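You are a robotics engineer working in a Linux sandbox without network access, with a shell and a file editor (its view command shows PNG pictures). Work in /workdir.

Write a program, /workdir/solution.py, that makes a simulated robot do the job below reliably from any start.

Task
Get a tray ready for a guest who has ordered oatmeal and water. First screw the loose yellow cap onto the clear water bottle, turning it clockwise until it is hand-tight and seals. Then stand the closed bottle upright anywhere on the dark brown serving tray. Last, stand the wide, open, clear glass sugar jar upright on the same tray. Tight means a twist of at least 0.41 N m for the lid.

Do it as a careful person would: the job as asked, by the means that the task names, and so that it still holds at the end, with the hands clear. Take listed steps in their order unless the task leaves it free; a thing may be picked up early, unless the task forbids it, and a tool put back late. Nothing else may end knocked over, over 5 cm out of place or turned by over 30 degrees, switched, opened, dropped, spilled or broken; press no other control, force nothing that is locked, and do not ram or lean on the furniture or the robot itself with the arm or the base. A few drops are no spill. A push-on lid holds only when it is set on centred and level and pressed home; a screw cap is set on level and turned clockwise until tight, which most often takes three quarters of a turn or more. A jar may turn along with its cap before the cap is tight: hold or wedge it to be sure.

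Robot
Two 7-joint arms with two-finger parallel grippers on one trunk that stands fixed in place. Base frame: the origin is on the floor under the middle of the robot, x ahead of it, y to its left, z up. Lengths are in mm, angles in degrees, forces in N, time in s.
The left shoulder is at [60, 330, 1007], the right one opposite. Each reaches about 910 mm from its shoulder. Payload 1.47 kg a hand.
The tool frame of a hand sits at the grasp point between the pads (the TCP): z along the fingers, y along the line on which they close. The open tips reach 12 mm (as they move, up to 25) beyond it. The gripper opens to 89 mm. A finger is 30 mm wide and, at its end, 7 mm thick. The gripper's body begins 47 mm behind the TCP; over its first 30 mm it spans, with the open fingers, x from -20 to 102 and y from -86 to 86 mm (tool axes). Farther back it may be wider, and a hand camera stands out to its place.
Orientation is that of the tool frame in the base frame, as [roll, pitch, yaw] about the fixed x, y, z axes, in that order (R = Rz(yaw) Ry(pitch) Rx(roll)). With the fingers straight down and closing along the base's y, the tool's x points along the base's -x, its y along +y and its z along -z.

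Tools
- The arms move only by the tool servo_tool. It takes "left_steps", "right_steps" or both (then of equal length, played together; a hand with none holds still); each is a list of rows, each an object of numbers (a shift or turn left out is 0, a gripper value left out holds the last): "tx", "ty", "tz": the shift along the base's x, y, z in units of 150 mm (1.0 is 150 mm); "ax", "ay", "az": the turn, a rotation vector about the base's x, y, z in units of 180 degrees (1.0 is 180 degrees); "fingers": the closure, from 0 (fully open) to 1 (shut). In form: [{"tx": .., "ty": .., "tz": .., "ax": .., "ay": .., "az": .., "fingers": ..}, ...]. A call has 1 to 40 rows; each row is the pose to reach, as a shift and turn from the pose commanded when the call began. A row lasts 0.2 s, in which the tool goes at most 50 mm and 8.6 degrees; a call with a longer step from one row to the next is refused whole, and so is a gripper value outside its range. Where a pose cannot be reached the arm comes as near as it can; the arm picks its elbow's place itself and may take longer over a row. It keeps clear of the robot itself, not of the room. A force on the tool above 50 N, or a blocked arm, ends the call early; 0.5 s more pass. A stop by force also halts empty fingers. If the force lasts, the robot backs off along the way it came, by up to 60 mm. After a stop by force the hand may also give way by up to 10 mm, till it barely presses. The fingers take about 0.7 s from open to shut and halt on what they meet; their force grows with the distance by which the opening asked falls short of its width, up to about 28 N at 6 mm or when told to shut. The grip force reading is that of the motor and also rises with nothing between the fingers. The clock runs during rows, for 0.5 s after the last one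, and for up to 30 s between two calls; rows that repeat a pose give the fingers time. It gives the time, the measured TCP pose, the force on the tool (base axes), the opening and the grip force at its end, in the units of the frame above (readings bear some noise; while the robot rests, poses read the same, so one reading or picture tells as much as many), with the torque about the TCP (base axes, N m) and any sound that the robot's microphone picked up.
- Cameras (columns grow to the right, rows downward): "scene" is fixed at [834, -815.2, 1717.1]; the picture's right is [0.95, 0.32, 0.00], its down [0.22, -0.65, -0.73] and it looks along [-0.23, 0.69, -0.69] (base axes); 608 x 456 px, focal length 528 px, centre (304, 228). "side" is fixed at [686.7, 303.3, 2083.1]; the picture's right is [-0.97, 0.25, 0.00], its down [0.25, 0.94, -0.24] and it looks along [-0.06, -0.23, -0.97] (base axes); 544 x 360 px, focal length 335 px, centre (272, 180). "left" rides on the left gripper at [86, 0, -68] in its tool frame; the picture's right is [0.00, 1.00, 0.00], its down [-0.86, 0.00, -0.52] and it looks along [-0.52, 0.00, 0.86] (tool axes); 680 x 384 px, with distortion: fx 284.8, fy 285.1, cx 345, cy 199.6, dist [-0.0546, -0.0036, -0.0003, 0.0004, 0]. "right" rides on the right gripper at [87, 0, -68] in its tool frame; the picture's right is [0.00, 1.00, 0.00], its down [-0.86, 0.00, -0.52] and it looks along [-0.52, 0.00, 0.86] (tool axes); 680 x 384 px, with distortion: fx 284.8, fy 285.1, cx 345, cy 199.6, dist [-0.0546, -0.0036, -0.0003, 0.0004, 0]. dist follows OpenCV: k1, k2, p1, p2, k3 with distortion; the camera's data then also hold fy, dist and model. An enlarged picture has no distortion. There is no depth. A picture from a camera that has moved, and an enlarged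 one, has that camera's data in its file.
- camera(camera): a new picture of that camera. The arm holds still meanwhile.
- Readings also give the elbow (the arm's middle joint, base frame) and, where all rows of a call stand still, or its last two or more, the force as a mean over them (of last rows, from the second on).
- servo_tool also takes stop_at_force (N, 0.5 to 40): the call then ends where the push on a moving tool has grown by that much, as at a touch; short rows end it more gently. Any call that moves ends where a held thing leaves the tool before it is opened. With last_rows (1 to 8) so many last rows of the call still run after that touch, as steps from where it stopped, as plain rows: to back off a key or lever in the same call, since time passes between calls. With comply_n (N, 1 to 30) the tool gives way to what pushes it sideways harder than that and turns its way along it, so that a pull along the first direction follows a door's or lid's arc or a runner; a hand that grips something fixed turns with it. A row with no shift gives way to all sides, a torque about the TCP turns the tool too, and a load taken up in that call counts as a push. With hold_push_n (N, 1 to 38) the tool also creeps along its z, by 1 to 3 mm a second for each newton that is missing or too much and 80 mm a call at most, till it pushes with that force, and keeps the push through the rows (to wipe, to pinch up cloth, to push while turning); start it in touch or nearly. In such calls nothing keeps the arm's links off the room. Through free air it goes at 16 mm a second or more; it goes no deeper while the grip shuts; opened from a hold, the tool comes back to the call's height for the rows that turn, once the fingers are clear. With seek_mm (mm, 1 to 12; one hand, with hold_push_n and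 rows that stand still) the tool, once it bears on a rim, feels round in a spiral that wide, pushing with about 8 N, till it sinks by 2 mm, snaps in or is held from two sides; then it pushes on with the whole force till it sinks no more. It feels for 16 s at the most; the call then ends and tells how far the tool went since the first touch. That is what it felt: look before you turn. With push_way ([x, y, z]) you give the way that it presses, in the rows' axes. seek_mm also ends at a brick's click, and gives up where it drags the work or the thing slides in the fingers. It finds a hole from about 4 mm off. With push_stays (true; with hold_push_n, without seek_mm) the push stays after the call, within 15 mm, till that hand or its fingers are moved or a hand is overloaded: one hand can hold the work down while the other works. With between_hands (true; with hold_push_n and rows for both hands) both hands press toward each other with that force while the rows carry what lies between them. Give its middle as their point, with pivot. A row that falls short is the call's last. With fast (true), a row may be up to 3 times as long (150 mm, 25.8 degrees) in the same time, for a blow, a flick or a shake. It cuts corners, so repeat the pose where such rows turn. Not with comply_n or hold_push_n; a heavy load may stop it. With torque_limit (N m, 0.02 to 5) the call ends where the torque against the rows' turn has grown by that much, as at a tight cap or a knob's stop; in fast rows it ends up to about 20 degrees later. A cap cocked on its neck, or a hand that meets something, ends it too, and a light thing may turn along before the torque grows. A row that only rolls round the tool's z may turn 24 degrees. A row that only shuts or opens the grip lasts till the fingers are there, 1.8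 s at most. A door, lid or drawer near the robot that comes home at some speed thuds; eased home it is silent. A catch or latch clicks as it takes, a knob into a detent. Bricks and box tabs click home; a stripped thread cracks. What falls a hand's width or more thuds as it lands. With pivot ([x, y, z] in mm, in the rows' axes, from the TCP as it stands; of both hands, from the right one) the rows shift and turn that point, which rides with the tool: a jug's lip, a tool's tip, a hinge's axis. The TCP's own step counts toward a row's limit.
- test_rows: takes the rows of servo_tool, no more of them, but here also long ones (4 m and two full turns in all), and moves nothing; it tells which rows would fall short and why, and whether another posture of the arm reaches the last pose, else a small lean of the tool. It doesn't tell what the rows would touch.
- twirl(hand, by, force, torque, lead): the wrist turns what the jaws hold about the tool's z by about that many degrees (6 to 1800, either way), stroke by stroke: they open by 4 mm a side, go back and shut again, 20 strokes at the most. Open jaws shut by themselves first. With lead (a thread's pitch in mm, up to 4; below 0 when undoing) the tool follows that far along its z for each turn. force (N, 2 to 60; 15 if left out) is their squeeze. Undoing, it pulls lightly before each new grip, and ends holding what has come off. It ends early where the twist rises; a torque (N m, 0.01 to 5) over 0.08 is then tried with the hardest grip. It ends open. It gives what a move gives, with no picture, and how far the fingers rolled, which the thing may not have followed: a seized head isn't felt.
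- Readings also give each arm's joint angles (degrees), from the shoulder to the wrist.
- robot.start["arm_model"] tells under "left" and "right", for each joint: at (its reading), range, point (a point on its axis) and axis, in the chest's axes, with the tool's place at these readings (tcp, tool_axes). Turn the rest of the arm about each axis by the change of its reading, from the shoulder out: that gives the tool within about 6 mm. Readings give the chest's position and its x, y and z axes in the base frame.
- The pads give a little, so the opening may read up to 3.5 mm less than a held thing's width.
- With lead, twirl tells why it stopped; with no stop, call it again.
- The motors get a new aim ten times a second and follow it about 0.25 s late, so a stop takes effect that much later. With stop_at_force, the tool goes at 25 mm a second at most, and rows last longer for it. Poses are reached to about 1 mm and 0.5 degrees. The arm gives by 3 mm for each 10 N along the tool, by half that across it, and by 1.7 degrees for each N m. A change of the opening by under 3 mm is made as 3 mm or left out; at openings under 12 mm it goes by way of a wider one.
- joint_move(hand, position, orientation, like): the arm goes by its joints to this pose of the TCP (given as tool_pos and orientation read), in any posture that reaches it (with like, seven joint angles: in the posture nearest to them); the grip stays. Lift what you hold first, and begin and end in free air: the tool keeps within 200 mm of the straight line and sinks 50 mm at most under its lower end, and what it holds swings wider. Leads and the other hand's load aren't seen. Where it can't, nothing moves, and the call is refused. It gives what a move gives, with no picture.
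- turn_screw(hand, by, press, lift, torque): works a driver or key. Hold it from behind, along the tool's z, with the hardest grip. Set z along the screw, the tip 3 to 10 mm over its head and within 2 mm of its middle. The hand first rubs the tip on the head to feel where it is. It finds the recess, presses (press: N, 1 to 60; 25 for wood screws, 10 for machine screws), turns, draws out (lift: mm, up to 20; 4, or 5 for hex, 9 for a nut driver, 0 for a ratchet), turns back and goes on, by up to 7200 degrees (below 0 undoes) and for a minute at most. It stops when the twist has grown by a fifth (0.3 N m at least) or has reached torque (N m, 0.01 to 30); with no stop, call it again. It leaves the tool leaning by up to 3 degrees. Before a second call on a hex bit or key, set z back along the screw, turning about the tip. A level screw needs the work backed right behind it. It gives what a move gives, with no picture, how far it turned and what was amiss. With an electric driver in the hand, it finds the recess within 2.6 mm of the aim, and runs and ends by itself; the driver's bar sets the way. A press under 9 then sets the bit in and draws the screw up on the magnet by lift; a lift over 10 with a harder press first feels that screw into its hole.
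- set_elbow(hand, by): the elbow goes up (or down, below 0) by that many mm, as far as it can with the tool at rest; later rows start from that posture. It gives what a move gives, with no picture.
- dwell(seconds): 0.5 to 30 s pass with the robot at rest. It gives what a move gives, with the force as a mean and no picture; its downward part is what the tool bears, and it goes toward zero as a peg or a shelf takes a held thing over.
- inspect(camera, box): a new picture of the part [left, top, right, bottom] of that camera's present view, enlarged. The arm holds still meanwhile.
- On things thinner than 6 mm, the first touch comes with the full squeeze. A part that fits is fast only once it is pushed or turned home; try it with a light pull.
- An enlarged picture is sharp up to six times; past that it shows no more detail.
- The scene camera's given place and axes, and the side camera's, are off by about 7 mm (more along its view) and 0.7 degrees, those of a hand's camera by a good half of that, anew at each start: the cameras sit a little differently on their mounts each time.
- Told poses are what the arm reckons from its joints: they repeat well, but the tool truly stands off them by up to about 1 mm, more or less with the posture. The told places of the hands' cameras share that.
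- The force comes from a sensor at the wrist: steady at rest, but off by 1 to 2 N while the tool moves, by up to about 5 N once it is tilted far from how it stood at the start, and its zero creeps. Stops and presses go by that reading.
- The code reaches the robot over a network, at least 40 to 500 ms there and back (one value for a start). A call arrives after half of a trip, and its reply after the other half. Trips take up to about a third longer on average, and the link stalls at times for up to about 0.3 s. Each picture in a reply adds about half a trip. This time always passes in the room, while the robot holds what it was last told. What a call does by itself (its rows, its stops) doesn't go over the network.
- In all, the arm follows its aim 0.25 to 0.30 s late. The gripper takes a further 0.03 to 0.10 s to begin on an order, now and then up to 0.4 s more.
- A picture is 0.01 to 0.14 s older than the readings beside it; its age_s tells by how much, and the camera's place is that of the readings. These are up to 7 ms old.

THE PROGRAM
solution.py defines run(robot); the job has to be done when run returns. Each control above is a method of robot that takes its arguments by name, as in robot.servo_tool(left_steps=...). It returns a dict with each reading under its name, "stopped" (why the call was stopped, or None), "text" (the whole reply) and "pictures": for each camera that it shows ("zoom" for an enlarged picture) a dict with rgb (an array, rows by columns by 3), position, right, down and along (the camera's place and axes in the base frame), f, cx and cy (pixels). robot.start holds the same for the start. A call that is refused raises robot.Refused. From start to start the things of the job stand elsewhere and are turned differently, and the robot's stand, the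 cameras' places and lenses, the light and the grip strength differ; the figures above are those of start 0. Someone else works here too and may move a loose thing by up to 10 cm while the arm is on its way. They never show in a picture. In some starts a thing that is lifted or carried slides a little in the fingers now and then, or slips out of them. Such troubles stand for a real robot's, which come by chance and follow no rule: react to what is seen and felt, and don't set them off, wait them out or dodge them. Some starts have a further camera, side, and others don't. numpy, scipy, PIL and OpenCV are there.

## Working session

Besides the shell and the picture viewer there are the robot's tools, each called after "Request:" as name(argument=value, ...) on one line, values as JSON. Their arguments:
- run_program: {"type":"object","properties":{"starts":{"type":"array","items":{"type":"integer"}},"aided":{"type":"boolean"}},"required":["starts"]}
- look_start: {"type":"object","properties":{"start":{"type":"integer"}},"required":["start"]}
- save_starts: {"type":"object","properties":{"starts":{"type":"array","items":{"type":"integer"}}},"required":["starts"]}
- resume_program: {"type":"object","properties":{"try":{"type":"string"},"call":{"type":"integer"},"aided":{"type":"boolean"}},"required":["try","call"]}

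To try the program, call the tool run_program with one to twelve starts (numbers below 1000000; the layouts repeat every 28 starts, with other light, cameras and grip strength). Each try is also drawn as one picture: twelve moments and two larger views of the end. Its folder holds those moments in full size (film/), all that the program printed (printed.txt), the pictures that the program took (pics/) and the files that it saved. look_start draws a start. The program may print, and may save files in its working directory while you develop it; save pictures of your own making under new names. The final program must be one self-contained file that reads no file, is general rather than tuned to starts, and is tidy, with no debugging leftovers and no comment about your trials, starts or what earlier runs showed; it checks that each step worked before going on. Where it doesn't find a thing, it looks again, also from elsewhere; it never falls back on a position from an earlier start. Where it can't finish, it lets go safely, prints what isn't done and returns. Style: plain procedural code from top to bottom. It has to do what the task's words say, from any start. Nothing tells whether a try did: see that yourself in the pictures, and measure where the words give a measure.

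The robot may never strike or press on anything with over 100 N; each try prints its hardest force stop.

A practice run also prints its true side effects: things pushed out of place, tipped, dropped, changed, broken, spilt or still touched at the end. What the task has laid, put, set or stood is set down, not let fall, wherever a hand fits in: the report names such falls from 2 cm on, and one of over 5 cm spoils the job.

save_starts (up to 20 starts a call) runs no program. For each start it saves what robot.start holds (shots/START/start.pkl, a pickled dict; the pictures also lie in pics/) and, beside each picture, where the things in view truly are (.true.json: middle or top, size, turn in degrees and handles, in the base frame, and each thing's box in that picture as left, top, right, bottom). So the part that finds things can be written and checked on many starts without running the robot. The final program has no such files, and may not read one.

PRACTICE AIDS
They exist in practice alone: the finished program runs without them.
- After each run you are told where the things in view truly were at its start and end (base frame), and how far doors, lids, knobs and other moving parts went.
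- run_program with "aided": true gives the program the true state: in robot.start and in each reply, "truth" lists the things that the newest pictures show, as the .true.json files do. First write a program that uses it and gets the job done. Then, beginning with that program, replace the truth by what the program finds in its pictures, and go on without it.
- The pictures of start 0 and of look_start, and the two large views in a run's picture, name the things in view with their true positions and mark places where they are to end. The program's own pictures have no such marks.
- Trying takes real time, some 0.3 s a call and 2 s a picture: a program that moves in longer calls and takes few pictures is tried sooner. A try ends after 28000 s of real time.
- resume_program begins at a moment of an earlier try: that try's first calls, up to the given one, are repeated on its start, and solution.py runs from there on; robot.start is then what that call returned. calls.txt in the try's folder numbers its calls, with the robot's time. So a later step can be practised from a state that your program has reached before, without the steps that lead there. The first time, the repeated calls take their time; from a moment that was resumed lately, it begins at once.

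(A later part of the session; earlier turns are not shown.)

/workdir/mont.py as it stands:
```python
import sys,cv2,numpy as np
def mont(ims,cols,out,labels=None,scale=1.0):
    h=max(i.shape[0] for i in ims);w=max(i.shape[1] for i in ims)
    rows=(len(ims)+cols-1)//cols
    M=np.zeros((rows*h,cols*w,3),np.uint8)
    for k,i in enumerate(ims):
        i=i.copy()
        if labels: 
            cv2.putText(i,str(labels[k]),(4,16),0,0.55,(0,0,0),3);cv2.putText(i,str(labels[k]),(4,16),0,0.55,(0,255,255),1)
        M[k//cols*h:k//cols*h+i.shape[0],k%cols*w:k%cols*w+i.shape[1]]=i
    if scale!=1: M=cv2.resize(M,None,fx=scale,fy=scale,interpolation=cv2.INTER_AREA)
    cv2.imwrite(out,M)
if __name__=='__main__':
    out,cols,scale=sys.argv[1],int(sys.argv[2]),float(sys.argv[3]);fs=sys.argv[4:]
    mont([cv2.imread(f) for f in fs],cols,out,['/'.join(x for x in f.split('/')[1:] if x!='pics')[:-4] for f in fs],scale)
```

```bash
cd /workdir && cat src/d_arm.py src/e_scene.py src/f_job.py
```

```text
# ---------------------------------------------------------------- arms

def act(job, control, **arguments):
    """Use one of the robot's controls and keep its readings; gives why it was stopped, or None."""
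    job.now.update(getattr(job.robot, control)(**arguments))
    return job.now["stopped"]


def pose(job, hand):
    axes = Rotation.from_euler("xyz", job.now[hand + "_orientation"], degrees=True).as_matrix()
    return np.array(job.now[hand + "_tool_pos"], float), axes


def bearing(hand, place):
    away = place - SHOULDER[hand]
    return np.degrees(np.arctan2(away[1], away[0]))


def aim(hand, place, tilt, roll=0.0):
    """Tool axes with the fingers tilted from straight down, away from the shoulder toward a place."""
    return Rotation.from_euler("ZYZ", [bearing(hand, place), 180 - tilt, 180 + roll], degrees=True).as_matrix()


def move(job, hand, position, axes=None, speed=160.0, **options):
    """Go in a straight line, with a soft start and end; gives why the move was stopped, or None."""
    start, start_axes = pose(job, hand)
    turn = np.zeros(3) if axes is None else np.degrees(Rotation.from_matrix(axes @ start_axes.T).as_rotvec())
    seconds = max(np.linalg.norm(position - start), 4.5 * np.linalg.norm(turn)) / speed
    pace = np.convolve(np.ones(min(int(5 * seconds) + 1, 38)), np.ones(3))
    steps = np.outer(pace.cumsum() / pace.sum(), np.r_[(position - start) / 150, turn / 180])
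    rows = [dict(zip(("tx", "ty", "tz", "ax", "ay", "az"), step)) for step in steps.tolist()]
    return act(job, "servo_tool", **{hand + "_steps": rows}, **options)


def lower(job, hand, by, speed=12.0):
    """Go down until something is touched; tells whether that happened."""
    return bool(move(job, hand, pose(job, hand)[0] - UP * by, speed=speed, stop_at_force=3.5))


def set_opening(job, hand, opening):
    act(job, "servo_tool", **{hand + "_steps": [{"fingers": 1 - opening / 89}] * 3})


def holds(job, hand, thing):
    return thing.held[0] < job.now[hand + "_width"] < thing.held[1] and job.now[hand + "_finger_force"] > 5


def lookout(job, hand, place):
    """Pose high above a place, or as near to it as the arm reaches."""
    away = unit((place - SHOULDER[hand]) * LEVEL) * np.clip(apart(place, SHOULDER[hand]), 380, 670)
    return SHOULDER[hand] + away + UP * (job.top + LOOKOUT), aim(hand, place, 35)


def go_above(job, hand, place):
    """Rise clear of everything and go above a place, with the hand's camera looking down."""
    here = pose(job, hand)[0]
    for stop in [place] if here[2] > job.top + LOOKOUT - 30 else [here, place]:
        position, axes = lookout(job, hand, stop)
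        if np.linalg.norm(position - pose(job, hand)[0]) > 15 and move(job, hand, position, axes):
            raise RuntimeError(f"the {hand} arm was stopped: {job.now['stopped']}")


def park(job, hand):
    go_above(job, hand, lane(job, PARKED[hand], 40))


# ---------------------------------------------------------------- the counter and what is on it

def lane(job, y, depth=None):
    """Places on the counter at y, by default in the middle of the bare lane along its front edge."""
    x = np.polyval(job.edge, y) + (job.lane if depth is None else depth)
    return np.stack(np.broadcast_arrays(x, y, job.top), -1)


def behind_edge(job, places):
    return places[..., 0] - np.polyval(job.edge, places[..., 1])


def within_tray(job, places):
    """How far places lie inside the tray's outline; below zero, how far outside."""
    local = (places - job.tray[:3]) @ Rotation.from_euler("z", job.tray[3], degrees=True).as_matrix()
    beyond = np.abs(local[..., :2]) - TRAY_HALF
    return -np.linalg.norm(np.maximum(beyond, 0), axis=-1) - np.minimum(beyond.max(-1), 0)


def on_ground(job, places):
    """Places brought to the height of the counter, or of the tray's floor."""
    return places * LEVEL + UP * (job.top + TRAY_FLOOR * (within_tray(job, places) > 0))[..., None]


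def look(job, hand, box=None):
    """A picture from a hand's camera, or an enlarged part of it, with the camera's place corrected."""
    if box is None:
        act(job, "camera", camera=hand)
    else:
        act(job, "inspect", camera=hand, box=box)
    pic = job.now["pictures"][hand if box is None else "zoom"]
    return {**pic, "position": pic["position"] + pose(job, hand)[1] @ job.mount[hand]}


def examine(job, hand, pic, thing, foot, loose=0):
    """Enlarge the part of a picture where a thing should be; gives its foot, or None if it isn't there.

    With loose, the thing may be that much higher or lower, and its height is measured too."""
    heights = thing.low - 8 - loose, thing.high + 8 + loose
    pixels = project(pic, foot + np.vstack([circle(thing.radius + 22, height, 12) for height in heights]))
    first, last = np.clip([pixels.min(0), pixels.max(0)], 0, pic["rgb"].shape[1::-1]).astype(int)
    if (last - first).min() < 20:
        return None
    score = score_of(thing, look(job, hand, first.tolist() + last.tolist()))
    found = peaks(score, [level_grid(foot + UP * up, 14, 1) for up in range(-loose, loose + 1, 2)])[0]
    free = 3 if loose else 2
    found[:free], quality = climb(lambda x: score(np.r_[x, foot[free:]])[0], found[:free], 0.7)
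    return found if quality > thing.sure else None


def search(job, hand, thing, near):
    """Find a thing from above, beginning near a place and going on along the counter."""
    for shift in ([0, 0, 0], [-50, 110, 0], [-50, -110, 0], [70, 220, 0], [70, -220, 0]):
        place = near + shift
        place[1] = np.clip(place[1], *((-130, 560) if hand == "left" else (-460, 90)))
        go_above(job, hand, lane(job, place[1], np.clip(behind_edge(job, place) - 90, -30, 150)))
        pic = look(job, hand)
        feet = on_ground(job, level_grid(lane(job, place[1], 170), [180, 340], 3 if thing is JAR else 2))
        if thing is JAR:
            feet = np.vstack([feet, feet + UP * RISER_TOP])
        for foot in peaks(score_of(thing, pic), feet, 3):
            found = examine(job, hand, pic, thing, foot)
            if found is not None:
                return found
    raise RuntimeError(f"the {thing.name} is not to be seen standing on the counter")


def fit_tray(job, pics, free):
    """The tray's pose near where it last was, and its score; with free, also the counter's height."""
    poses = np.mgrid[-150:151:15, -240:241:15, 0:1, -90:90:6].reshape(4, -1).T + job.tray
    found = peaks(tray_score(pics, 15), poses)[0]
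    for reach in (6, 2) if free else (6,):
        score = tray_score(pics, reach)
        found, quality = climb(lambda x: score(x)[0] - (0 if free else abs(x[2] - job.top)), found, 4.0)
    return found, quality


def survey(job):
    """Find the counter's edge and height, how the hands' cameras sit, the tray and the bare lane."""
    first = [job.now["pictures"][hand] for hand in SHOULDER]
    job.edge = counter_edge(first, job.top)
    for hand, y, before in zip(SHOULDER, (330, -130), first):
        position, axes = lookout(job, hand, lane(job, y, 80))
        act(job, "joint_move", hand=hand, position=position.tolist(),
            orientation=Rotation.from_matrix(axes).as_euler("xyz", degrees=True).tolist(),
            like=[float(abs(bearing(hand, position))), 0, 0, 100, 0, 45, 0])
        job.mount[hand] = mount_error([before, look(job, hand)], *pose(job, hand), job.now[hand + "_width"])

    for y in (330, 470, 220):
        go_above(job, "left", lane(job, y, 80))
        job.tray = np.r_[lane(job, y, 160), 60]
        job.tray, quality = fit_tray(job, [look(job, "left")], free=True)
        if quality > 0.35:
            break
    else:
        raise RuntimeError("the tray is not to be seen")
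    job.top = job.tray[2]
    job.edge = counter_edge(first, job.top)

    pic = look(job, "right")
    grid = level_grid(lane(job, -130, 180) + UP * RISER_TOP, [160, 340], 4)
    red, _, blue = (sample(pic, tint, grid) for tint in tints(pic))
    wood = ndimage.binary_opening((red - blue > 0.45) & (red > np.median(red) - 0.25), np.ones((10, 10)))
    job.lane = behind_edge(job, grid[wood]).min(initial=200) / 2 - 5


def lane_spot(job, thing, near, fits):
    """The nearest place on the lane that is clear of the tray and fits a further need."""
    spots = lane(job, np.arange(-320.0, 320.0, 5))
    spots = spots[(within_tray(job, spots) < -thing.body - 15) & (apart(spots, SHOULDER["left"]) < 840) & fits(spots)]
    if not len(spots):
        raise RuntimeError(f"there is no room on the counter for the {thing.name}")
    return spots[apart(spots, near).argmin()]


def tray_spot(job, along):
    """A place on the tray's long axis."""
    turn = np.radians(job.tray[3])
    return on_ground(job, job.tray[:3] + along * np.array([np.cos(turn), np.sin(turn), 0]))


# ---------------------------------------------------------------- taking and setting down

def grasp_pose(hand, thing, foot, share=0.0, taken_at=None):
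    """Pose of the hand on a thing, or a share of the way back to where the approach begins."""
    ahead, right, up, tilt = np.add(thing.grip, share * np.array(thing.standoff))
    if thing is JAR:
        lean = 0.28 * max(apart(foot if taken_at is None else taken_at, SHOULDER[hand]) - 780, 0)
        up, tilt = up + 0.8 * lean, tilt + lean
    forward = unit((foot - SHOULDER[hand]) * LEVEL)
    return foot + ahead * forward + right * np.cross(forward, UP) + up * UP, aim(hand, foot, tilt, thing.roll)


def grasp(job, hand, thing, foot):
    """Close in on a thing, looking again on the way; gives its foot once it is held, else None."""
    set_opening(job, hand, thing.opening)
    for share in (1.0, 0.6, 0.3):
        stopped = move(job, hand, *grasp_pose(hand, thing, foot, share), speed=160 * share)
        seen = None if stopped else examine(job, hand, look(job, hand), thing, foot)
        if seen is None:
            return withdraw(job, hand, thing, foot)
        foot = seen
    position, axes = grasp_pose(hand, thing, foot)
    move(job, hand, position + UP * (4 if thing is CAP else 0), axes, speed=25, stop_at_force=5)
    if np.linalg.norm(pose(job, hand)[0] - position) < 8:
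        if thing is CAP and lower(job, hand, 14, speed=6):
            job.top = foot[2] = pose(job, hand)[0][2] - 22.5
            move(job, hand, *grasp_pose(hand, thing, foot), speed=25)
        set_opening(job, hand, 0)
        if holds(job, hand, thing):
            return foot
    release(job, hand, thing, foot)
    return None


def withdraw(job, hand, thing, foot):
    move(job, hand, *grasp_pose(hand, thing, foot, 1.0))


def release(job, hand, thing, foot, taken_at=None):
    """Let go and back off; gives where the thing is seen standing, or None."""
    set_opening(job, hand, thing.opening)
    move(job, hand, *grasp_pose(hand, thing, foot, 0.5, taken_at), speed=60)
    seen = examine(job, hand, look(job, hand), thing, foot)
    withdraw(job, hand, thing, foot)
    return seen


def route(job, start, end, lift=LIFT):
    """Way for a thing from where it stands to above another place, by the lane in front of the riser."""
    way = [start, start + UP * lift]
    if within_tray(job, start) < 0 and behind_edge(job, start) > job.lane + 25:
        way_out = lane(job, start[1])
        way += [np.r_[way_out[:2], start[2] + lift], way_out + UP * lift]
    return way + [np.r_[end[:2], job.top + lift]]


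def carry(job, hand, thing, taken_at, way):
    """Carry a held thing along a way, in short legs; gives how far it came and whether it is still held."""
    foot = way[0]
    for end in way[1:]:
        for foot in np.linspace(foot, end, int(np.linalg.norm(end - foot) / 130 + 1.99))[1:]:
            stopped = move(job, hand, *grasp_pose(hand, thing, foot, taken_at=taken_at), speed=70)
            if stopped or not holds(job, hand, thing):
                return foot, False
            if thing is not CAP:
                look(job, hand)
    return foot, True


def bring(job, hand, thing, near, goal):
    """Take a thing and stand it at goal(); gives where it is then seen standing."""
    for _ in range(TRIES):
        near = search(job, hand, thing, near)
        start = grasp(job, hand, thing, near)
        if start is None:
            continue
        foot, held = carry(job, hand, thing, start, route(job, start, goal()))
        if held:
            lower(job, hand, LIFT + 8)
        near = foot + pose(job, hand)[0] - grasp_pose(hand, thing, foot, taken_at=start)[0]
        seen = release(job, hand, thing, on_ground(job, near) if held else near, start)
        if seen is not None and apart(seen, goal()) < 20:
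            return seen
    raise RuntimeError(f"the {thing.name} could not be brought to its place")


# ---------------------------------------------------------------- the cap

def seat_cap(job, bottle):
    """Set the held cap on the held bottle; tells whether it has sunk over the neck."""
    neck = bottle + UP * NECK_TOP
    for _ in range(3):
        position, axes = grasp_pose("right", CAP, neck + UP * 22)
        move(job, "right", position, axes, speed=80)
        if not holds(job, "right", CAP):
            return False
        pic = look(job, "right")
        ring = examine(job, "right", pic, BOTTLE, bottle)
        cap = examine(job, "right", pic, CAP, neck + UP * 22, loose=10)
        if ring is None or cap is None:
            continue
        hang = pose(job, "right")[0] - cap
        move(job, "right", np.r_[ring[:2], neck[2] + 4] + hang, axes, speed=25, stop_at_force=4)
        lower(job, "right", 16, speed=6)
        if pose(job, "right")[0][2] - hang[2] > neck[2] - 3.5:
            act(job, "servo_tool", right_steps=[{}] * 5, hold_push_n=5, seek_mm=5)
        if pose(job, "right")[0][2] - hang[2] < neck[2] - 3.5:
            set_opening(job, "right", 46)
            move(job, "right", *grasp_pose("right", CAP, ring + UP * (NECK_TOP - 6.5)), speed=25)
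            return True
    return False


def tighten(job):
    """Turn the seated cap clockwise until it is tight; tells whether it then bears the twist."""
    act(job, "twirl", hand="right", by=900, force=20, torque=TWIST, lead=3)
    slack = job.now["right_moment"][2]
    set_opening(job, "right", 0)
    for _ in range(20):
        act(job, "servo_tool", right_steps=[{"az": -1 / 180}] * 3)
        if holds(job, "right", CAP) and job.now["right_moment"][2] - slack >= TWIST:
            return True
    return False


def close_bottle(job):
    """Screw the cap onto the bottle; gives where the closed bottle stands."""
    bottle = cap = lane(job, -100, 160)
    for _ in range(TRIES + 2):
        bottle, cap = search(job, "right", BOTTLE, bottle), search(job, "right", CAP, cap)
        if apart(bottle, cap) < ELBOW_ROOM:
            park(job, "right")
            spot = lane_spot(job, BOTTLE, bottle, lambda spots: apart(spots, cap) > ELBOW_ROOM + 12)
            bottle = bring(job, "left", BOTTLE, bottle, lambda: spot)
            park(job, "left")
            continue
        if grasp(job, "right", CAP, cap) is None:
            continue
        cap = on_ground(job, pose(job, "right")[0])
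        examine(job, "right", look(job, "right"), CAP, cap, loose=10)
        way = route(job, cap, lane(job, PARKED["right"], 55), 20 if bottle[1] > cap[1] else NECK_TOP + 50)
        aside, held = carry(job, "right", CAP, cap, way)
        if not held:
            continue
        bottle = hold_bottle(job, bottle)
        for place in (aside, bottle):
            move(job, "right", *grasp_pose("right", CAP, np.r_[place[:2], job.top + NECK_TOP], 0.2))
        tight = seat_cap(job, bottle) and tighten(job)
        if not tight:
            raise RuntimeError("not tight")
        set_opening(job, "right", CAP.opening)
        move(job, "right", pose(job, "right")[0] + UP * 40, speed=80)
        park(job, "right")
        closed = release(job, "left", CLOSED, bottle)
        if tight and closed is not None:
            return closed
        park(job, "left")
    raise RuntimeError("the cap could not be screwed on")


def hold_bottle(job, bottle):
    """Hold the bottle where it stands within the right hand's reach; gives that place."""
    for _ in range(TRIES):
        bottle = search(job, "left", BOTTLE, bottle)
        if apart(bottle, SHOULDER["right"]) > SCREW_REACH:
            spot = lane_spot(job, BOTTLE, bottle, lambda spots: apart(spots, SHOULDER["right"]) < SCREW_REACH - 5)
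            bottle = bring(job, "left", BOTTLE, bottle, lambda: spot)
        held = grasp(job, "left", BOTTLE, bottle)
        if held is not None:
            return held
    raise RuntimeError("the bottle could not be held")


def run(robot):
    job = SimpleNamespace(robot=robot, now=dict(robot.start), mount=dict.fromkeys(SHOULDER, np.zeros(3)), top=865.0)
    survey(job)
    bottle = close_bottle(job)
    bring(job, "left", CLOSED, bottle, lambda: tray_spot(job, 95))
    park(job, "left")
    spot = lane_spot(job, JAR, lane(job, -20), lambda spots: True)
    jar = bring(job, "right", JAR, lane(job, -380, 240), lambda: spot)
    park(job, "right")
    bring(job, "left", JAR, jar, lambda: tray_spot(job, -60))
    park(job, "left")
```

```bash
cd /workdir && cat dev.py over.py zd.py lg.sh slides.py; ls runs | tail -50
```

```text
# ================= dev logging (not in final)
import pickle, sys, traceback
np.set_printoptions(precision=1, suppress=True, linewidth=200)
_D = SimpleNamespace(n=0, T={}, log=None, pic=None, q=0, last={})
_NAME = {"cap": "lid", "open bottle": "water bottle", "closed bottle": "water bottle", "jar": "brown sugar jar"}
def _log(*a):
    if _D.log is None: _D.log = open("log.txt", "w")
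    print(*a, file=_D.log, flush=True)
def _foot(n):
    t = _D.T.get(n)
    return None if t is None else np.array(t["centre"][:2] + [t["foot_top_z"][0]])
_act = act
def act(job, control, **a):
    _D.n += 1
    r = getattr(job.robot, control)(**a)
    job.now.update(r)
    for t in r.get("truth") or []:
        if t["name"] not in ("lid", "water bottle", "brown sugar jar", "serving tray"): continue
        _D.T[t["name"]] = t
        v = np.r_[_foot(t["name"]), t["tilt"]]
        if t["name"] not in _D.last or np.abs(v - _D.last[t["name"]]).max() > 2.5:
            _D.last[t["name"]] = v
            _log("      TRUE", t["name"], v, "yaw", t["yaw"])
    if control not in ("camera", "inspect"):
        h = a.get("hand") or ("left" if "left_steps" in a else "right")
        who = "/".join(f.name for f in traceback.extract_stack()[-4:-1] if f.name != "run")
        n = job.now
        _log(_D.n, "t%.0f" % n["clock"], who, h[0].upper(), np.array(n[h + "_tool_pos"]), "F", np.array(n[h + "_force"]), "Mz", n[h + "_moment"][2], "w", n[h + "_width"], n[h + "_finger_force"],
             "q", np.round(n[h + "_joint angles"]).astype(int), [l.replace("the force on the tool changed by as much as was asked","TOUCH").split("; the commanded")[0] for l in r["text"].split("\n") if l and not l.startswith(("left_", "right_", "chest", "clock", "truth", "head pan")) and "joints allow" not in l] or "")
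    return r["stopped"]
_look = look
def look(job, hand, box=None):
    p = _look(job, hand, box)
    _D.pic = {k: v for k, v in p.items() if k != "rgb"}
    _D.pic.update(T=dict(_D.T), hand=hand, tool=pose(job, hand), top=job.top, png=cv2.imencode(".png", p["rgb"][:, :, ::-1])[1].tobytes())
    if box is None: pickle.dump(_D.pic, open("w%03d.pkl" % _D.n, "wb"))
    return p
_score_of = score_of
def score_of(*a):
    f = _score_of(*a)
    def g(x):
        r = f(x); _D.q = (np.array(x), r[0])
        return r
    return g
_examine = examine
def examine(job, hand, pic, thing, foot, *a, **k):
    n = _D.n
    r = _examine(job, hand, pic, thing, foot, *a, **k)
    who = traceback.extract_stack()[-2].name
    if _D.n > n:
        t = _foot(_NAME[thing.name])
        pickle.dump(dict(_D.pic, thing=thing.name, foot=foot, who=who), open("z%03d.pkl" % _D.n, "wb"))
        _log(_D.n, "   SEE", who, hand, thing.name, "NONE" if r is None else "ok", "q %.2f" % _D.q[1], _D.q[0], "exp", _D.q[0][:3] - foot, "err", None if t is None else _D.q[0][:3] - t)
    else:
        _log("   SEE", who, thing.name, "out of view")
    return r
_survey = survey
def survey(job):
    _survey(job)
    _log("SURVEY top %.1f lane %.1f" % (job.top, job.lane), "edge", job.edge, "tray", job.tray, job.mount)
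_run = run
def run(robot):
    try:
        _run(robot)
    except Exception:
        _log(traceback.format_exc()); print(traceback.format_exc()[-200:])

_examine2 = examine
def examine(job, hand, pic, thing, foot, loose=0):
    r = _examine2(job, hand, pic, thing, foot, loose)
    t = _foot(_NAME[thing.name])
    if t is None or apart(t, foot) > 18 or abs(t[2] - foot[2]) > 20: return None
    if r is not None and apart(t, r) < 4 and not loose: return r
    return t if loose else np.r_[t[:2], foot[2]]
import pickle,glob,sys,numpy as np,cv2
from mont import mont
exec(open('final.py').read())
np.set_printoptions(precision=1,suppress=True,linewidth=200)
NAME = {"cap": "lid", "open bottle": "water bottle", "closed bottle": "water bottle", "jar": "brown sugar jar"}
TH={t.name:t for t in (CAP,BOTTLE,CLOSED,JAR)}
def Z(f):
    p=pickle.load(open(f,'rb'));p['rgb']=cv2.imdecode(np.frombuffer(p['png'],np.uint8),1)[:,:,::-1].copy();p['file']=f;return p
def tf(p,n=None):
    t=p['T'].get(NAME[p['thing']] if n is None else n)
    return None if t is None else np.array(t['centre'][:2]+[t['foot_top_z'][0]])
def draw(p,th,f,col=(0,0,255),im=None):
    im=p['rgb'][:,:,::-1].copy() if im is None else im
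    for h in (th.low,th.high):
        for u in project(p,f+circle(th.radius,h,36)): cv2.circle(im,tuple(np.clip(np.round(u),-9,9999).astype(int).tolist()),1,col,-1)
    return im
def lab(p): return p['file'].split('start')[1][:-4]
#!/bin/sh
# lg.sh run from to : log lines between call numbers
awk -v a=$2 -v b=$3 '{ if ($1 ~ /^[0-9]+$/) n=$1; if (n>=a && n<=b) print }' runs/$1/log.txt | sed 's/.head pan, tilt: [^]]*].//; s/ q \[[^]]*\]//; s/  */ /g; s/\[ /[/g' | cut -c1-${4:-170}
import re,sys,glob
for f in sorted(glob.glob('runs/%s*/log.txt'%sys.argv[1])):
    T={};out=[];cur=None
    for l in open(f):
        m=re.search(r'TRUE (.*?) \[(.*?)\]',l)
        if m: T[m[1]]=[float(x) for x in m[2].split()];continue
        m=re.search(r'carry/move (.) \[(.*?)\] F \[(.*?)\].* w (\S+)',l)
        if m:
            w=float(m[4]);n='water bottle' if w>45 else 'lid' if w>20 else 'brown sugar jar'
            p=[float(x) for x in m[2].split()]
            if cur is None: out.append('| '+n.split()[-1][0]+m[1]);cur=0
            s='%.0f'%(p[2]-T[n][2])+('/%.0f'%T[n][3] if T[n][3]>1 else '') if w>1 else 'X'
            out.append(s)
        elif 'SEE' not in l: cur=None
    print(f.split('start')[1][:-8],*out)
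003_start0
004_start0
005_start0
006_start0
007_start0
008_start0
009_start0
010_start1
010_start12
010_start13
010_start14
010_start19
010_start25
010_start26
010_start27
010_start3
010_start4
010_start6
010_start8
011_start0
011_start1
011_start25
012_start0
012_start25
013_start0
013_start25
014_start0
014_start1
014_start12
014_start13
014_start19
014_start2
014_start25
014_start3
014_start4
014_start5
```

View /workdir/start0/pics/000_scene.png

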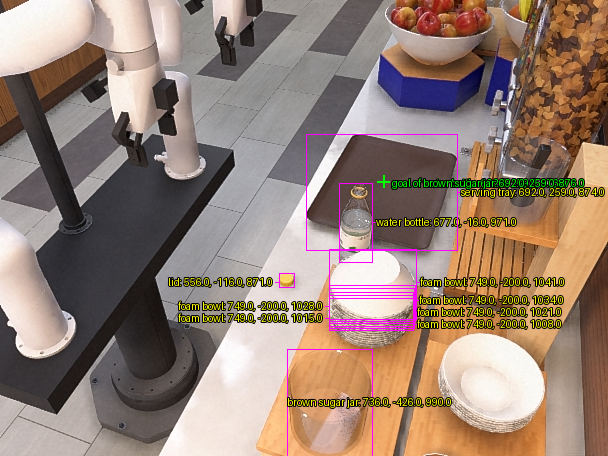

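```bash
cd /workdir && python3 slides.py 014; ./lg.sh 014_start2 0 300 150 | head -230
```

```text
0 | lR 26 X | lR 26 24 23 23 | bL 100 100 100 | bL 134 134 142/24 139/48 139/48
1 | bL 101 102 | lR 26 26 24 24 24 24 | bL 130 141/7 141/7 141/12 139/27 129/48
12 | bL 100 100 | lR 26 26 25 26 26 26 | bL 100 100 100 100 100 100 | jR 89 89 88 88 88 88 89 89 | jL 89 88 88
13 | lR 25 25 26 25 | bL 99 100 100 100 | bL 100 99 100 99 100 100 | jR 90 89 88 88 90 89 89 | jL 89 88 88 88 89
19 | lR 26 25 25 26 26 | bL 135 135 135 135 135
2 | lR 26 26 26 26 26 | bL 127 127 127 128 | bL 106 106 106/2 106 110/2 114/3 | jR 89 89 89 89 88 89 89 | jL 90 88 88 89
25 | bL 126 127 126 126 | bL 99 100 | lR 26 26 26 26 24 23 23 23
3 | lR 26 26 26 26 | bL 101 101 101 | bL 101 100 101 101 101 | jR 91 89 91 90 90 90 91 90
4 | lR 26 26 25 26 | bL 100 101 101 101 | bL 101 101 100 100 101 101 | jR 90 89 89 89 89 89 89 89 | jL 90 88 90 90
5 | bL 99 99 99 | lR 26 26 26 26 | bL 101 100 101 | bL 102 101 102 101 101 | jR 90 90 90 89 89 91 90 | jL 90 89 89 89 89
 TRUE water bottle [699. 89. 858. 0.] yaw -3.0
 TRUE serving tray [640. 425. 858. 0.] yaw 87.0
 TRUE brown sugar jar [772. -345. 928. 0.] yaw 64.0
 TRUE lid [589. -34. 858. 0.] yaw -178.0
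1 t4 survey/survey L [576.7 329.8 1229.7] F [0.5 0. 0.5] Mz 0.0 w 88.9 0.0 
3 t8 survey/survey R [589.4 -130.1 1229.9] F [-0.5 0. -1.8] Mz -0.01 w 88.9 0.0 
SURVEY top 858.7 lane 84.0 edge (np.float64(-0.026809651474530828), np.float64(508.3994638069705)) tray [642.9 427.9 858.7 87. ] {'left': array([1.3, 
7 t10 search/go_above/move R [580.9 -99.7 1223.4] F [-0.4 0.1 -1.4] Mz -0.02 w 88.9 0.1 
9 SEE examine right open bottle ok q 0.52 [700.4 89.2 858.7] exp [1.3 1.2 0. ] err [1.4 0.2 0.7]
11 SEE examine right cap ok q 0.75 [591.7 -33.7 858.7] exp [-1.4 -1.7 0. ] err [2.7 0.3 0.7]
12 t14 close_bottle/grasp/set_opening R [581. -100.1 1223.6] F [0. -0.1 -1.7] Mz 0.01 w 54.1 0.0 
13 t19 close_bottle/grasp/move R [565. -47.7 1134.9] F [0.3 0.1 -0.5] Mz 0.0 w 54.1 0.1 
15 SEE examine right cap ok q 0.74 [584.8 -34.2 858.7] exp [-6.9 -0.6 0. ] err [-4.2 -0.2 0.7]
16 t22 close_bottle/grasp/move R [572.9 -43.4 1034.2] F [0.4 0.3 -0.6] Mz 0.01 w 54.1 0.1 
18 SEE examine right cap ok q 0.74 [585.5 -34.8 858.7] exp [-3.5 -0.8 0. ] err [-3.5 -0.8 0.7]
19 t26 close_bottle/grasp/move R [578.4 -38.7 959.8] F [0.1 0.4 -0.5] Mz 0.0 w 54.1 0.0 
21 SEE examine right cap ok q 0.74 [585.3 -34.6 858.7] exp [-0.2 0.2 0. ] err [-3.7 -0.6 0.7]
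22 t30 close_bottle/grasp/move R [584.5 -34.7 889.2] F [0.6 -0.2 0. ] Mz 0.0 w 54.1 0.0 
23 t34 grasp/lower/move R [584.9 -34.3 879.4] F [0. -0.3 0.8] Mz 0.0 w 54.1 0.1 ['stopped in row 13 (right hand): TOUCH']
24 t35 close_bottle/grasp/move R [585.2 -35.1 882.8] F [0.9 0.1 0.1] Mz 0.0 w 54.1 0.1 
25 t36 close_bottle/grasp/set_opening R [585.2 -35.2 883.3] F [0.4 -0.2 0.1] Mz 0.0 w 31.2 28.1 
27 SEE examine right cap ok q 0.70 [590.3 -35.1 851.5] exp [5.1 0.1 -5.4] err [1.3 -0.1 -6.5]
 TRUE lid [589. -35. 877. 1.] yaw -178.0
28 t39 close_bottle/carry/move R [584.8 -35.1 902.8] F [0.3 -0.2 0. ] Mz 0.0 w 31.2 27.9 
 TRUE lid [587. -137. 876. 0.] yaw 173.0
29 t41 close_bottle/carry/move R [583.1 -136.7 902.2] F [0.4 0.2 0.1] Mz 0.0 w 31.2 27.7 
 TRUE lid [584. -238. 877. 0.] yaw 163.0
30 t44 close_bottle/carry/move R [579.9 -237.3 902.8] F [0.2 0. -0.2] Mz -0.01 w 31.2 28.4 
 TRUE lid [581. -340. 877. 1.] yaw 152.0
31 t47 close_bottle/carry/move R [577.7 -338.5 903.3] F [0.2 0.1 0. ] Mz 0.0 w 31.2 27.9 
 TRUE lid [579. -443. 877. 0.] yaw 141.0
32 t50 close_bottle/carry/move R [575.4 -440.3 903.2] F [0.1 0. -0.2] Mz 0.0 w 31.2 27.5 
33 t52 search/go_above/move L [610.3 89.3 1222.6] F [0.6 0.5 0.6] Mz -0.07 w 88.9 0.0 
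35 SEE examine left open bottle ok q 0.59 [700.3 88. 856.9] exp [0.3 0.8 0. ] err [1.3 -1. -1.1]
37 SEE examine left open bottle ok q 0.60 [700.5 88. 856.9] exp [0.5 0. 0. ] err [1.5 -1. -1.1]
38 t56 bring/grasp/set_opening L [610.2 89.1 1222.5] F [0.6 0.2 0.9] Mz -0.04 w 88.9 0.1 
39 t58 bring/grasp/move L [558.4 142.1 1111.6] F [1.1 0.2 0.2] Mz -0.08 w 88.9 0.1 
41 SEE examine left open bottle ok q 0.65 [700.1 87.3 856.9] exp [-0.4 -0.7 0. ] err [1.1 -1.7 -1.1]
42 t60 bring/grasp/move L [614.2 119.3 1050.4] F [1. 0. 0.3] Mz -0.06 w 88.9 0.1 
44 SEE examine left open bottle ok q 0.64 [700.8 87. 856.9] exp [0.7 -0.3 0. ] err [1.8 -2. -1.1]
45 t64 bring/grasp/move L [656.9 103.4 1003. ] F [0.9 -0.2 0.3] Mz -0.02 w 88.9 0.1 
47 SEE examine left open bottle ok q 0.41 [700.9 86.7 856.9] exp [0.1 -0.3 0. ] err [1.9 -2.3 -1.1]
48 t68 bring/grasp/move L [699.2 88. 956.9] F [1. 0.1 0.3] Mz -0.07 w 88.9 0.1 
49 t70 bring/grasp/set_opening L [699.1 88.3 957.1] F [1.6 0.1 0.4] Mz -0.04 w 59.5 27.5 
 TRUE water bottle [698. 87. 864. 0.] yaw -5.0
50 t72 bring/carry/move L [698.8 87.1 991.3] F [1.1 0.1 -3.7] Mz -0.07 w 59.3 27.9 
 TRUE water bottle [588. 87. 865. 0.] yaw -9.0
52 t75 bring/carry/move L [588.1 86.9 992.2] F [1. 0. -3.5] Mz -0.08 w 59.3 28.0 
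 TRUE water bottle [591. 2. 865. 0.] yaw -16.0
54 t78 bring/carry/move L [590.9 2.6 991.6] F [1.3 0.1 -3.8] Mz -0.11 w 59.3 27.5 
 TRUE water bottle [593. -84. 864. 0.] yaw -22.0
56 t81 bring/carry/move L [593.2 -84.5 991.5] F [1.1 0.2 -3.7] Mz -0.13 w 59.3 27.1 
 TRUE water bottle [593. -84. 857. 0.] yaw -22.0
58 t83 bring/lower/move L [593.8 -84.3 984.6] F [1.6 0.2 -2.1] Mz -0.16 w 59.3 27.8 ['stopped in row 7 (left hand): TOUCH']
59 t85 bring/release/set_opening L [592.7 -84.1 984.7] F [1.2 0.2 0.5] Mz -0.13 w 88.9 0.0 
60 t88 bring/release/move L [535. -38. 1034.1] F [1. 0.3 0.7] Mz -0.13 w 88.9 0.0 
62 SEE examine left open bottle ok q 0.63 [595.4 -86.9 856.9] exp [0.1 -1.4 0. ] err [1.4 -1.9 -1.1]
63 t90 release/withdraw/move L [474.2 7.6 1112.1] F [1.3 0.1 1.2] Mz -0.12 w 88.9 0.0 
64 t92 hold_bottle/grasp/set_opening L [474.7 7.6 1112.2] F [1.1 0.6 0.8] Mz -0.16 w 88.9 0.1 
65 t93 hold_bottle/grasp/move L [476.1 7. 1112.5] F [1.4 0.2 0.9] Mz -0.14 w 88.9 0.2 
67 SEE examine left open bottle ok q 0.63 [595.1 -86.4 856.9] exp [-0.4 0.5 0. ] err [1.1 -1.4 -1.1]
68 t96 hold_bottle/grasp/move L [522.4 -30. 1049.3] F [1.2 0.3 0.6] Mz -0.14 w 88.9 0.0 
70 SEE examine left open bottle ok q 0.63 [595.3 -86.9 856.9] exp [0.2 -0.5 0. ] err [1.3 -1.9 -1.1]
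71 t99 hold_bottle/grasp/move L [558.9 -58.2 1002.7] F [0.6 0.1 0.3] Mz -0.08 w 88.9 0.2 
73 SEE examine left open bottle ok q 0.44 [595.2 -87.4 856.9] exp [-0.1 -0.5 0. ] err [1.2 -2.4 -1.1]
74 t103 hold_bottle/grasp/move L [592.7 -86.4 957.6] F [1.2 0.4 0.7] Mz -0.17 w 88.9 0.0 
 TRUE water bottle [594. -87. 857. 0.] yaw -23.0
75 t105 hold_bottle/grasp/set_opening L [593.2 -86.3 958.2] F [0.6 2.2 1. ] Mz -0.16 w 59.3 27.7 
 TRUE lid [573. -442. 1128. 3.] yaw 139.0
76 t108 close_bottle/move R [569.2 -439. 1146.5] F [0. 0.2 0.6] Mz -0.01 w 31.2 27.2 
 TRUE lid [594. -89. 1129. 3.] yaw 175.0
77 t111 close_bottle/move R [589.3 -89.6 1144.8] F [0.1 -0.1 0. ] Mz 0.0 w 31.2 27.7 
 TRUE lid [600. -88. 1103. 0.] yaw 175.0
78 t113 close_bottle/seat_cap/move R [595.7 -87.5 1117.9] F [0.5 -0.1 0. ] Mz 0.01 w 31.2 27.7 
80 SEE examine right open bottle ok q 0.50 [594.2 -87.1 856.9] exp [-1.1 0.3 0. ] err [0.2 -0.1 -1.1]
81 SEE examine right cap ok q 0.73 [599.6 -87.7 1099.6] exp [4.4 -0.3 7.7] err [-0.4 0.3 -3.4]
 TRUE lid [594. -87. 1074. 0.] yaw 175.0
82 t116 close_bottle/seat_cap/move R [590.4 -86.3 1089.1] F [0.2 -0.1 0.1] Mz 0.01 w 31.2 27.6 
 TRUE lid [594. -87. 1064. 0.] yaw 175.0
83 t119 seat_cap/lower/move R [589.9 -86.6 1079.1] F [0. -0.4 0.6] Mz 0.01 w 31.2 27.8 ['stopped in row 14 (right hand): TOUCH']
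84 t121 close_bottle/seat_cap/set_opening R [589.9 -86.6 1079.1] F [0.1 0.2 0.4] Mz 0.01 w 46.0 0.1 
85 t123 close_bottle/seat_cap/move R [593.9 -87.1 1088.7] F [0.2 -0.4 -0.2] Mz 0.0 w 46.0 0.0 
 TRUE lid [594. -87. 1061. 0.] yaw -93.0
86 t140 close_bottle/tighten R [593.5 -87. 1086.3] F [0.2 -0.5 0. ] Mz 0.0 w 46.3 0.1 ['fingers rolled: 260.0', 'strokes: 3', 'stopped: the twist at t
87 t142 close_bottle/tighten/set_opening R [593.5 -87. 1086.3] F [0.4 -0.1 0.1] Mz 0.02 w 31.2 28.1 
88 t143 close_bottle/tighten R [593.4 -87. 1086.3] F [0.1 -0.2 0.4] Mz 0.16 w 31.2 28.2 
89 t145 close_bottle/tighten R [593.4 -87. 1086.3] F [0.1 0. 0.3] Mz 0.3 w 31.2 28.1 
90 t146 close_bottle/tighten R [593.3 -87. 1086.3] F [0.1 -0.4 0.2] Mz 0.51 w 31.2 27.6 
91 t147 close_bottle/tighten R [593.6 -87.2 1086.3] F [-0.7 -1.3 1. ] Mz 0.6 w 31.2 28.3 
92 t149 close_bottle/set_opening R [593.4 -87.3 1086.4] F [0.3 -0.2 0.1] Mz 0.0 w 53.6 0.1 
93 t151 close_bottle/move R [593.7 -87. 1126. ] F [0.1 -0.1 0.1] Mz 0.01 w 53.6 0.1 
94 t154 park/go_above/move R [593.3 -87.4 1222.5] F [-0.1 -0.1 -1.5] Mz 0.0 w 53.6 0.0 
95 t158 park/go_above/move R [560.1 -439.8 1221.6] F [-0.5 -0.6 -0.4] Mz 0.06 w 53.6 0.1 
96 t159 close_bottle/release/set_opening L [593.2 -86.2 958.1] F [1.2 0.7 0.7] Mz -0.19 w 88.9 0.0 
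97 t162 close_bottle/release/move L [534.4 -40.1 1033.7] F [1.1 0.4 0.4] Mz -0.14 w 88.9 0.1 
99 SEE examine left closed bottle ok q 0.74 [594.8 -88.2 856.9] exp [-0.5 -0.8 0. ] err [0.8 -1.2 -1.1]
100 t165 release/withdraw/move L [475.5 6.7 1111.8] F [1.1 0.7 0.7] Mz -0.17 w 88.9 0.0 
101 t167 search/go_above/move L [475.8 6.6 1221.9] F [0.6 0.5 1.1] Mz -0.08 w 88.9 0.0 
102 t169 search/go_above/move L [504.7 -89.2 1222.5] F [0.7 0.5 0.7] Mz -0.08 w 88.9 0.0 
104 SEE examine left closed bottle ok q 0.74 [594.5 -88. 856.9] exp [-0.3 0.3 0. ] err [0.5 -1. -1.1]
105 t171 bring/grasp/set_opening L [504.8 -88.7 1222.5] F [0.8 0.8 0.9] Mz -0.11 w 88.9 0.0 
106 t173 bring/grasp/move L [474.6 5.9 1111.8] F [1. 0.4 0.7] Mz -0.13 w 88.9 0.0 
108 SEE examine left closed bottle ok q 0.74 [594.2 -87.9 856.9] exp [-0.3 0.1 0. ] err [0.2 -0.9 -1.1]
109 t176 bring/grasp/move L [521.7 -31. 1049.9] F [0.8 0.3 0.6] Mz -0.12 w 88.9 0.1 
111 SEE examine left closed bottle ok q 0.75 [594.3 -87.8 856.9] exp [0.1 0.1 0. ] err [0.3 -0.8 -1.1]
112 t179 bring/grasp/move L [558. -59.7 1003.6] F [1.2 0.4 0.7] Mz -0.15 w 88.9 0.1 
114 SEE examine left closed bottle ok q 0.74 [594.9 -88.5 856.9] exp [0.5 -0.8 0. ] err [0.9 -1.5 -1.1]
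115 t184 bring/grasp/move L [592.9 -87. 956.6] F [1.1 0.4 0.7] Mz -0.15 w 88.9 0.1 
116 t185 bring/grasp/set_opening L [593.1 -86.5 957. ] F [1.2 0.5 0.6] Mz -0.18 w 59.3 27.7 
 TRUE water bottle [593. -87. 886. 1.] yaw -23.0
 TRUE lid [591. -86. 1089. 1.] yaw -94.0
117 t187 bring/carry/move L [592.8 -87.4 991.6] F [1.3 0.5 -3.6] Mz -0.19 w 59.3 27.0 
 TRUE water bottle [604. 35. 886. 1.] yaw -14.0
 TRUE lid [602. 36. 1090. 1.] yaw -84.0
119 t190 bring/carry/move L [604.3 34.9 991.9] F [1.4 0.2 -3.6] Mz -0.12 w 59.3 26.8 
 TRUE water bottle [614. 156. 886. 2.] yaw -3.0
 TRUE lid [611. 157. 1090. 2.] yaw -73.0
121 t194 bring/carry/move L [613.8 156.3 991.8] F [1. 0.1 -3.9] Mz -0.06 w 59.3 27.4 
 TRUE water bottle [624. 278. 886. 1.] yaw 9.0
 TRUE lid [622. 279. 1090. 1.] yaw -61.0
123 t197 bring/carry/move L [624.2 278.3 992.2] F [1. 0. -3.9] Mz -0.01 w 59.3 27.2 
 TRUE water bottle [635. 400. 882. 2.] yaw 21.0
 TRUE lid [631. 400. 1086. 2.] yaw -49.0
125 t200 bring/carry/move L [635.2 400.6 991.6] F [0.4 -0.5 -4.8] Mz 0.1 w 59.3 27.4 
 TRUE water bottle [645. 522. 878. 3.] yaw 33.0
 TRUE lid [640. 521. 1082. 3.] yaw -37.0
127 t203 bring/carry/move L [646. 522.3 991.8] F [0.4 -0.6 -4.9] Mz 0.11 w 59.3 27.1 
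 TRUE water bottle [646. 522. 865. 3.] yaw 33.0
 TRUE lid [641. 520. 1069. 3.] yaw -37.0
129 t206 bring/lower/move L [646.8 521.8 978.6] F [0.4 -0.5 -3.7] Mz 0.08 w 59.3 27.0 ['stopped in row 9 (left hand): TOUCH']
 TRUE water bottle [652. 523. 866. 0.] yaw 33.0
 TRUE lid [652. 524. 1069. 0.] yaw -37.0
130 t208 bring/release/set_opening L [646. 521.7 978.7] F [0.4 -0.2 -0.7] Mz 0.06 w 88.9 0.0 
131 t211 bring/release/move L [575.2 498.4 1041.8] F [0.4 -0.5 -0.4] Mz 0.08 w 88.9 0.0 
133 SEE examine left closed bottle ok q 0.75 [653.6 522.9 864.9] exp [4.9 0.5 0. ] err [1.6 -0.1 -1.1]
134 t214 release/withdraw/move L [504.1 475.8 1119.6] F [0.3 0. -0.6] Mz 0.05 w 88.9 0.1 
135 t216 park/go_above/move L [504.2 475.3 1222.1] F [0.3 0.1 0.1] Mz 0.0 w 88.9 0.1 
136 t217 park/go_above/move L [538.3 399.5 1222.3] F [0. 0.1 0.4] Mz -0.01 w 88.9 0.1 
137 t219 search/go_above/move R [668.7 -379.6 1222.1] F [-1. -0.2 -0.3] Mz 0.02 w 53.6 0.1 
139 SEE examine right jar ok q 0.50 [773.9 -345.1 926.9] exp [-1.7 -0.1 0. ] err [1.9 -0.1 -1.1]
140 t222 bring/grasp/set_opening R [668.5 -379.3 1221.7] F [-0.3 -0.3 -0.8] Mz 0.03 w 43.7 0.1 
141 t224 bring/grasp/move R [663. -400.3 1205.4] F [-0.6 -0.2 -0.8] Mz 0.01 w 43.7 0.0 
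143 SEE examine right jar ok q 0.43 [774. -343.9 926.9] exp [0.2 1.2 0. ] err [2. 1.1 -1.1]
144 t226 bring/grasp/move R [707.1 -399.7 1128.7] F [-0.2 -0.1 -0.7] Mz 0.01 w 43.7 0.1 
146 SEE examine right jar ok q 0.51 [771.2 -347.4 926.9] exp [-2.8 -3.5 0. ] err [-0.8 -2.4 -1.1]
147 t230 bring/grasp/move R [736.6 -403.4 1072.4] F [-0.5 -0.2 -0.2] Mz 0.02 w 43.7 0.1 
149 SEE examine right jar ok q 0.44 [771.3 -347.6 926.9] exp [0. -0.2 0. ] err [-0.7 -2.6 -1.1]
150 t234 bring/grasp/move R [769.8 -404.3 1014.3] F [-0.7 0. -0.7] Mz 0.01 w 43.7 0.0 
 TRUE brown sugar jar [776. -351. 928. 0.] yaw 60.0
151 t236 bring/grasp/set_opening R [769.6 -404.7 1014.5] F [-0.4 -0.1 0.5] Mz -0.03 w 9.9 27.9 
 TRUE brown sugar jar [776. -352. 961. 1.] yaw 60.0
152 t238 bring/carry/move R [770.2 -405.3 1049.9] F [-0.5 -0.3 -4.6] Mz 0.02 w 9.9 27.8 
 TRUE brown sugar jar [691. -350. 960. 1.] yaw 59.0
154 t241 bring/carry/move R [684.8 -403.8 1049.2] F [-0.5 -0.1 -4.5] Mz 0.02 w 9.9 27.5 
 TRUE brown sugar jar [606. -352. 961. 1.] yaw 59.0
156 t244 bring/carry/move R [599.3 -405. 1049.9] F [-0.4 -0.3 -4.5] Mz 0.02 w 9.9 27.4 
 TRUE brown sugar jar [608. -351. 891. 1.] yaw 59.0
158 t246 bring/carry/move R [600.9 -404.4 980. ] F [-0.6 -0.2 -4.6] Mz 0.02 w 9.9 28.0 
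 TRUE brown sugar jar [604. -240. 892. 0.] yaw 70.0
160 t249 bring/carry/move R [608. -293.8 979.8] F [-0.5 -0.2 -4.6] Mz 0.01 w 9.9 28.0 
 TRUE brown sugar jar [601. -131. 891. 1.] yaw 82.0
162 t252 bring/carry/move R [615.5 -183.2 980.3] F [-0.3 -0.2 -5.3] Mz 0.01 w 9.9 27.9 
 TRUE brown sugar jar [600. -21. 891. 1.] yaw 91.0
164 t256 bring/carry/move R [622.2 -69.4 980. ] F [0.2 -0.2 -5. ] Mz 0.02 w 9.9 27.8 
 TRUE brown sugar jar [599. -21. 857. 1.] yaw 91.0
166 t260 bring/lower/move R [621.7 -69.8 945.9] F [-0.1 -0.2 -3.8] Mz 0.03 w 9.9 27.9 ['stopped in row 17 (right hand): TOUCH']
167 t262 bring/release/set_opening R [621.7 -69.9 945.8] F [0. -0.3 -1. ] Mz 0.03 w 43.7 0.0 
168 t265 bring/release/move R [573.8 -96.9 1040. ] F [0.1 -0.2 -1.1] Mz 0.02 w 43.7 0.1 
170 SEE examine right jar ok q 0.42 [601.8 -21.5 856.9] exp [8.7 -1. 0. ] err [1.8 -0.5 -1.1]
171 t268 release/withdraw/move R [526.6 -125. 1135.2] F [-0.6 -0.5 -1. ] Mz 0.02 w 43.7 0.1 
172 t269 park/go_above/move R [526.6 -125. 1222.1] F [-0.5 -0.2 -1.8] Mz 0.0 w 43.7 0.1 
173 t272 park/go_above/move R [560.1 -440.3 1222. ] F [-0.7 -0.6 -0.1] Mz 0.07 w 43.7 0.1 
174 t276 search/go_above/move L [511.4 -21.9 1221.7] F [0.6 1. 0.8] Mz -0.11 w 88.9 0.1 
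176 SEE examine left jar ok q 0.34 [601.2 -21.6 856.9] exp [-5.7 3.9 0. ] err [1.2 -0.6 -1.1]
177 t280 bring/grasp/set_opening L [511.3 -21.7 1221.8] F [0.4 0.6 0.5] Mz -0.08 w 44.5 0.1 
178 t281 bring/grasp/move L [478. -9.2 1135.1] F [0.6 0.4 0.8] Mz -0.06 w 44.5 0.1 
180 SEE examine left jar ok q 0.35 [604.4 -22.2 856.9] exp [3.1 -0.6 0. ] err [4.4 -1.2 -1.1]
181 t284 bring/grasp/move L [513.9 -33. 1059.6] F [0.2 0.4 1.3] Mz -0.04 w 44.5 0.0 
183 SEE examine left jar NONE q 0.27 [600.5 -22.1 856.9] exp [0.5 -1.1 0. ] err [0.5 -1.1 -1.1]
184 t287 bring/grasp/move L [541.2 -50.7 1001.2] F [0.1 0.7 0.5] Mz -0.05 w 44.5 0.2 
186 SEE examine left jar NONE q 0.19 [600. -25.1 856.9] exp [-0. -4.1 0. ] err [-0. -4.1 -1.1]
187 t292 bring/grasp/move L [569. -68.9 945.3] F [0.2 0.6 0.8] Mz -0.06 w 44.5 0.1 
 TRUE brown sugar jar [600. -24. 858. 0.] yaw 89.0
188 t294 bring/grasp/set_opening L [569. -68.4 944.8] F [0.8 1.4 0.7] Mz -0.02 w 10.9 27.6 
 TRUE brown sugar jar [599. -25. 890. 1.] yaw 89.0
189 t296 bring/carry/move L [568.7 -69.4 980. ] F [0.4 0.7 -3.3] Mz -0.07 w 10.4 28.4 
 TRUE brown sugar jar [614. 105. 892. 0.] yaw 100.0
191 t299 bring/carry/move L [592.2 55.6 979.5] F [0.2 0.5 -3.3] Mz -0.05 w 10.4 28.1 
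 TRUE brown sugar jar [628. 235. 892. 0.] yaw 112.0
193 t302 bring/carry/move L [617. 182.7 980. ] F [-0.1 0.4 -3.4] Mz -0.04 w 10.4 27.6 
 TRUE brown sugar jar [642. 364. 891. 1.] yaw 125.0
195 t306 bring/carry/move L [643.2 310.5 979.9] F [0.3 0. -3.3] Mz -0.01 w 10.4 27.9 
 TRUE brown sugar jar [642. 365. 866. 0.] yaw 125.0
197 t310 bring/lower/move L [643.9 310.6 952.9] F [0. 0.4 -2.4] Mz -0.07 w 10.4 28.2 ['stopped in row 15 (left hand): TOUCH']
198 t312 bring/release/set_opening L [643.7 310.8 953. ] F [0.2 0.1 0.6] Mz -0.02 w 43.9 0.0 
199 t315 bring/release/move L [589.2 306.7 1048.3] F [0.4 0.4 0.1] Mz -0.03 w 43.9 0.1 
201 SEE examine left jar ok q 0.57 [641.5 361.7 864.9] exp [1.4 -5.7 0. ] err [-0.5 -3.3 -1.1]
202 t317 release/withdraw/move L [533.6 303.9 1143.2] F [-0.4 -0.2 0.2] Mz 0.0 w 43.9 0.1 
203 t319 park/go_above/move L [534.2 303.6 1221. ] F [0.3 0.6 0.5] Mz -0.06 w 43.9 0.1 
204 t321 park/go_above/move L [538.1 401.1 1222. ] F [0.4 0.2 0.4] Mz -0.02 w 43.9 0.1 
```

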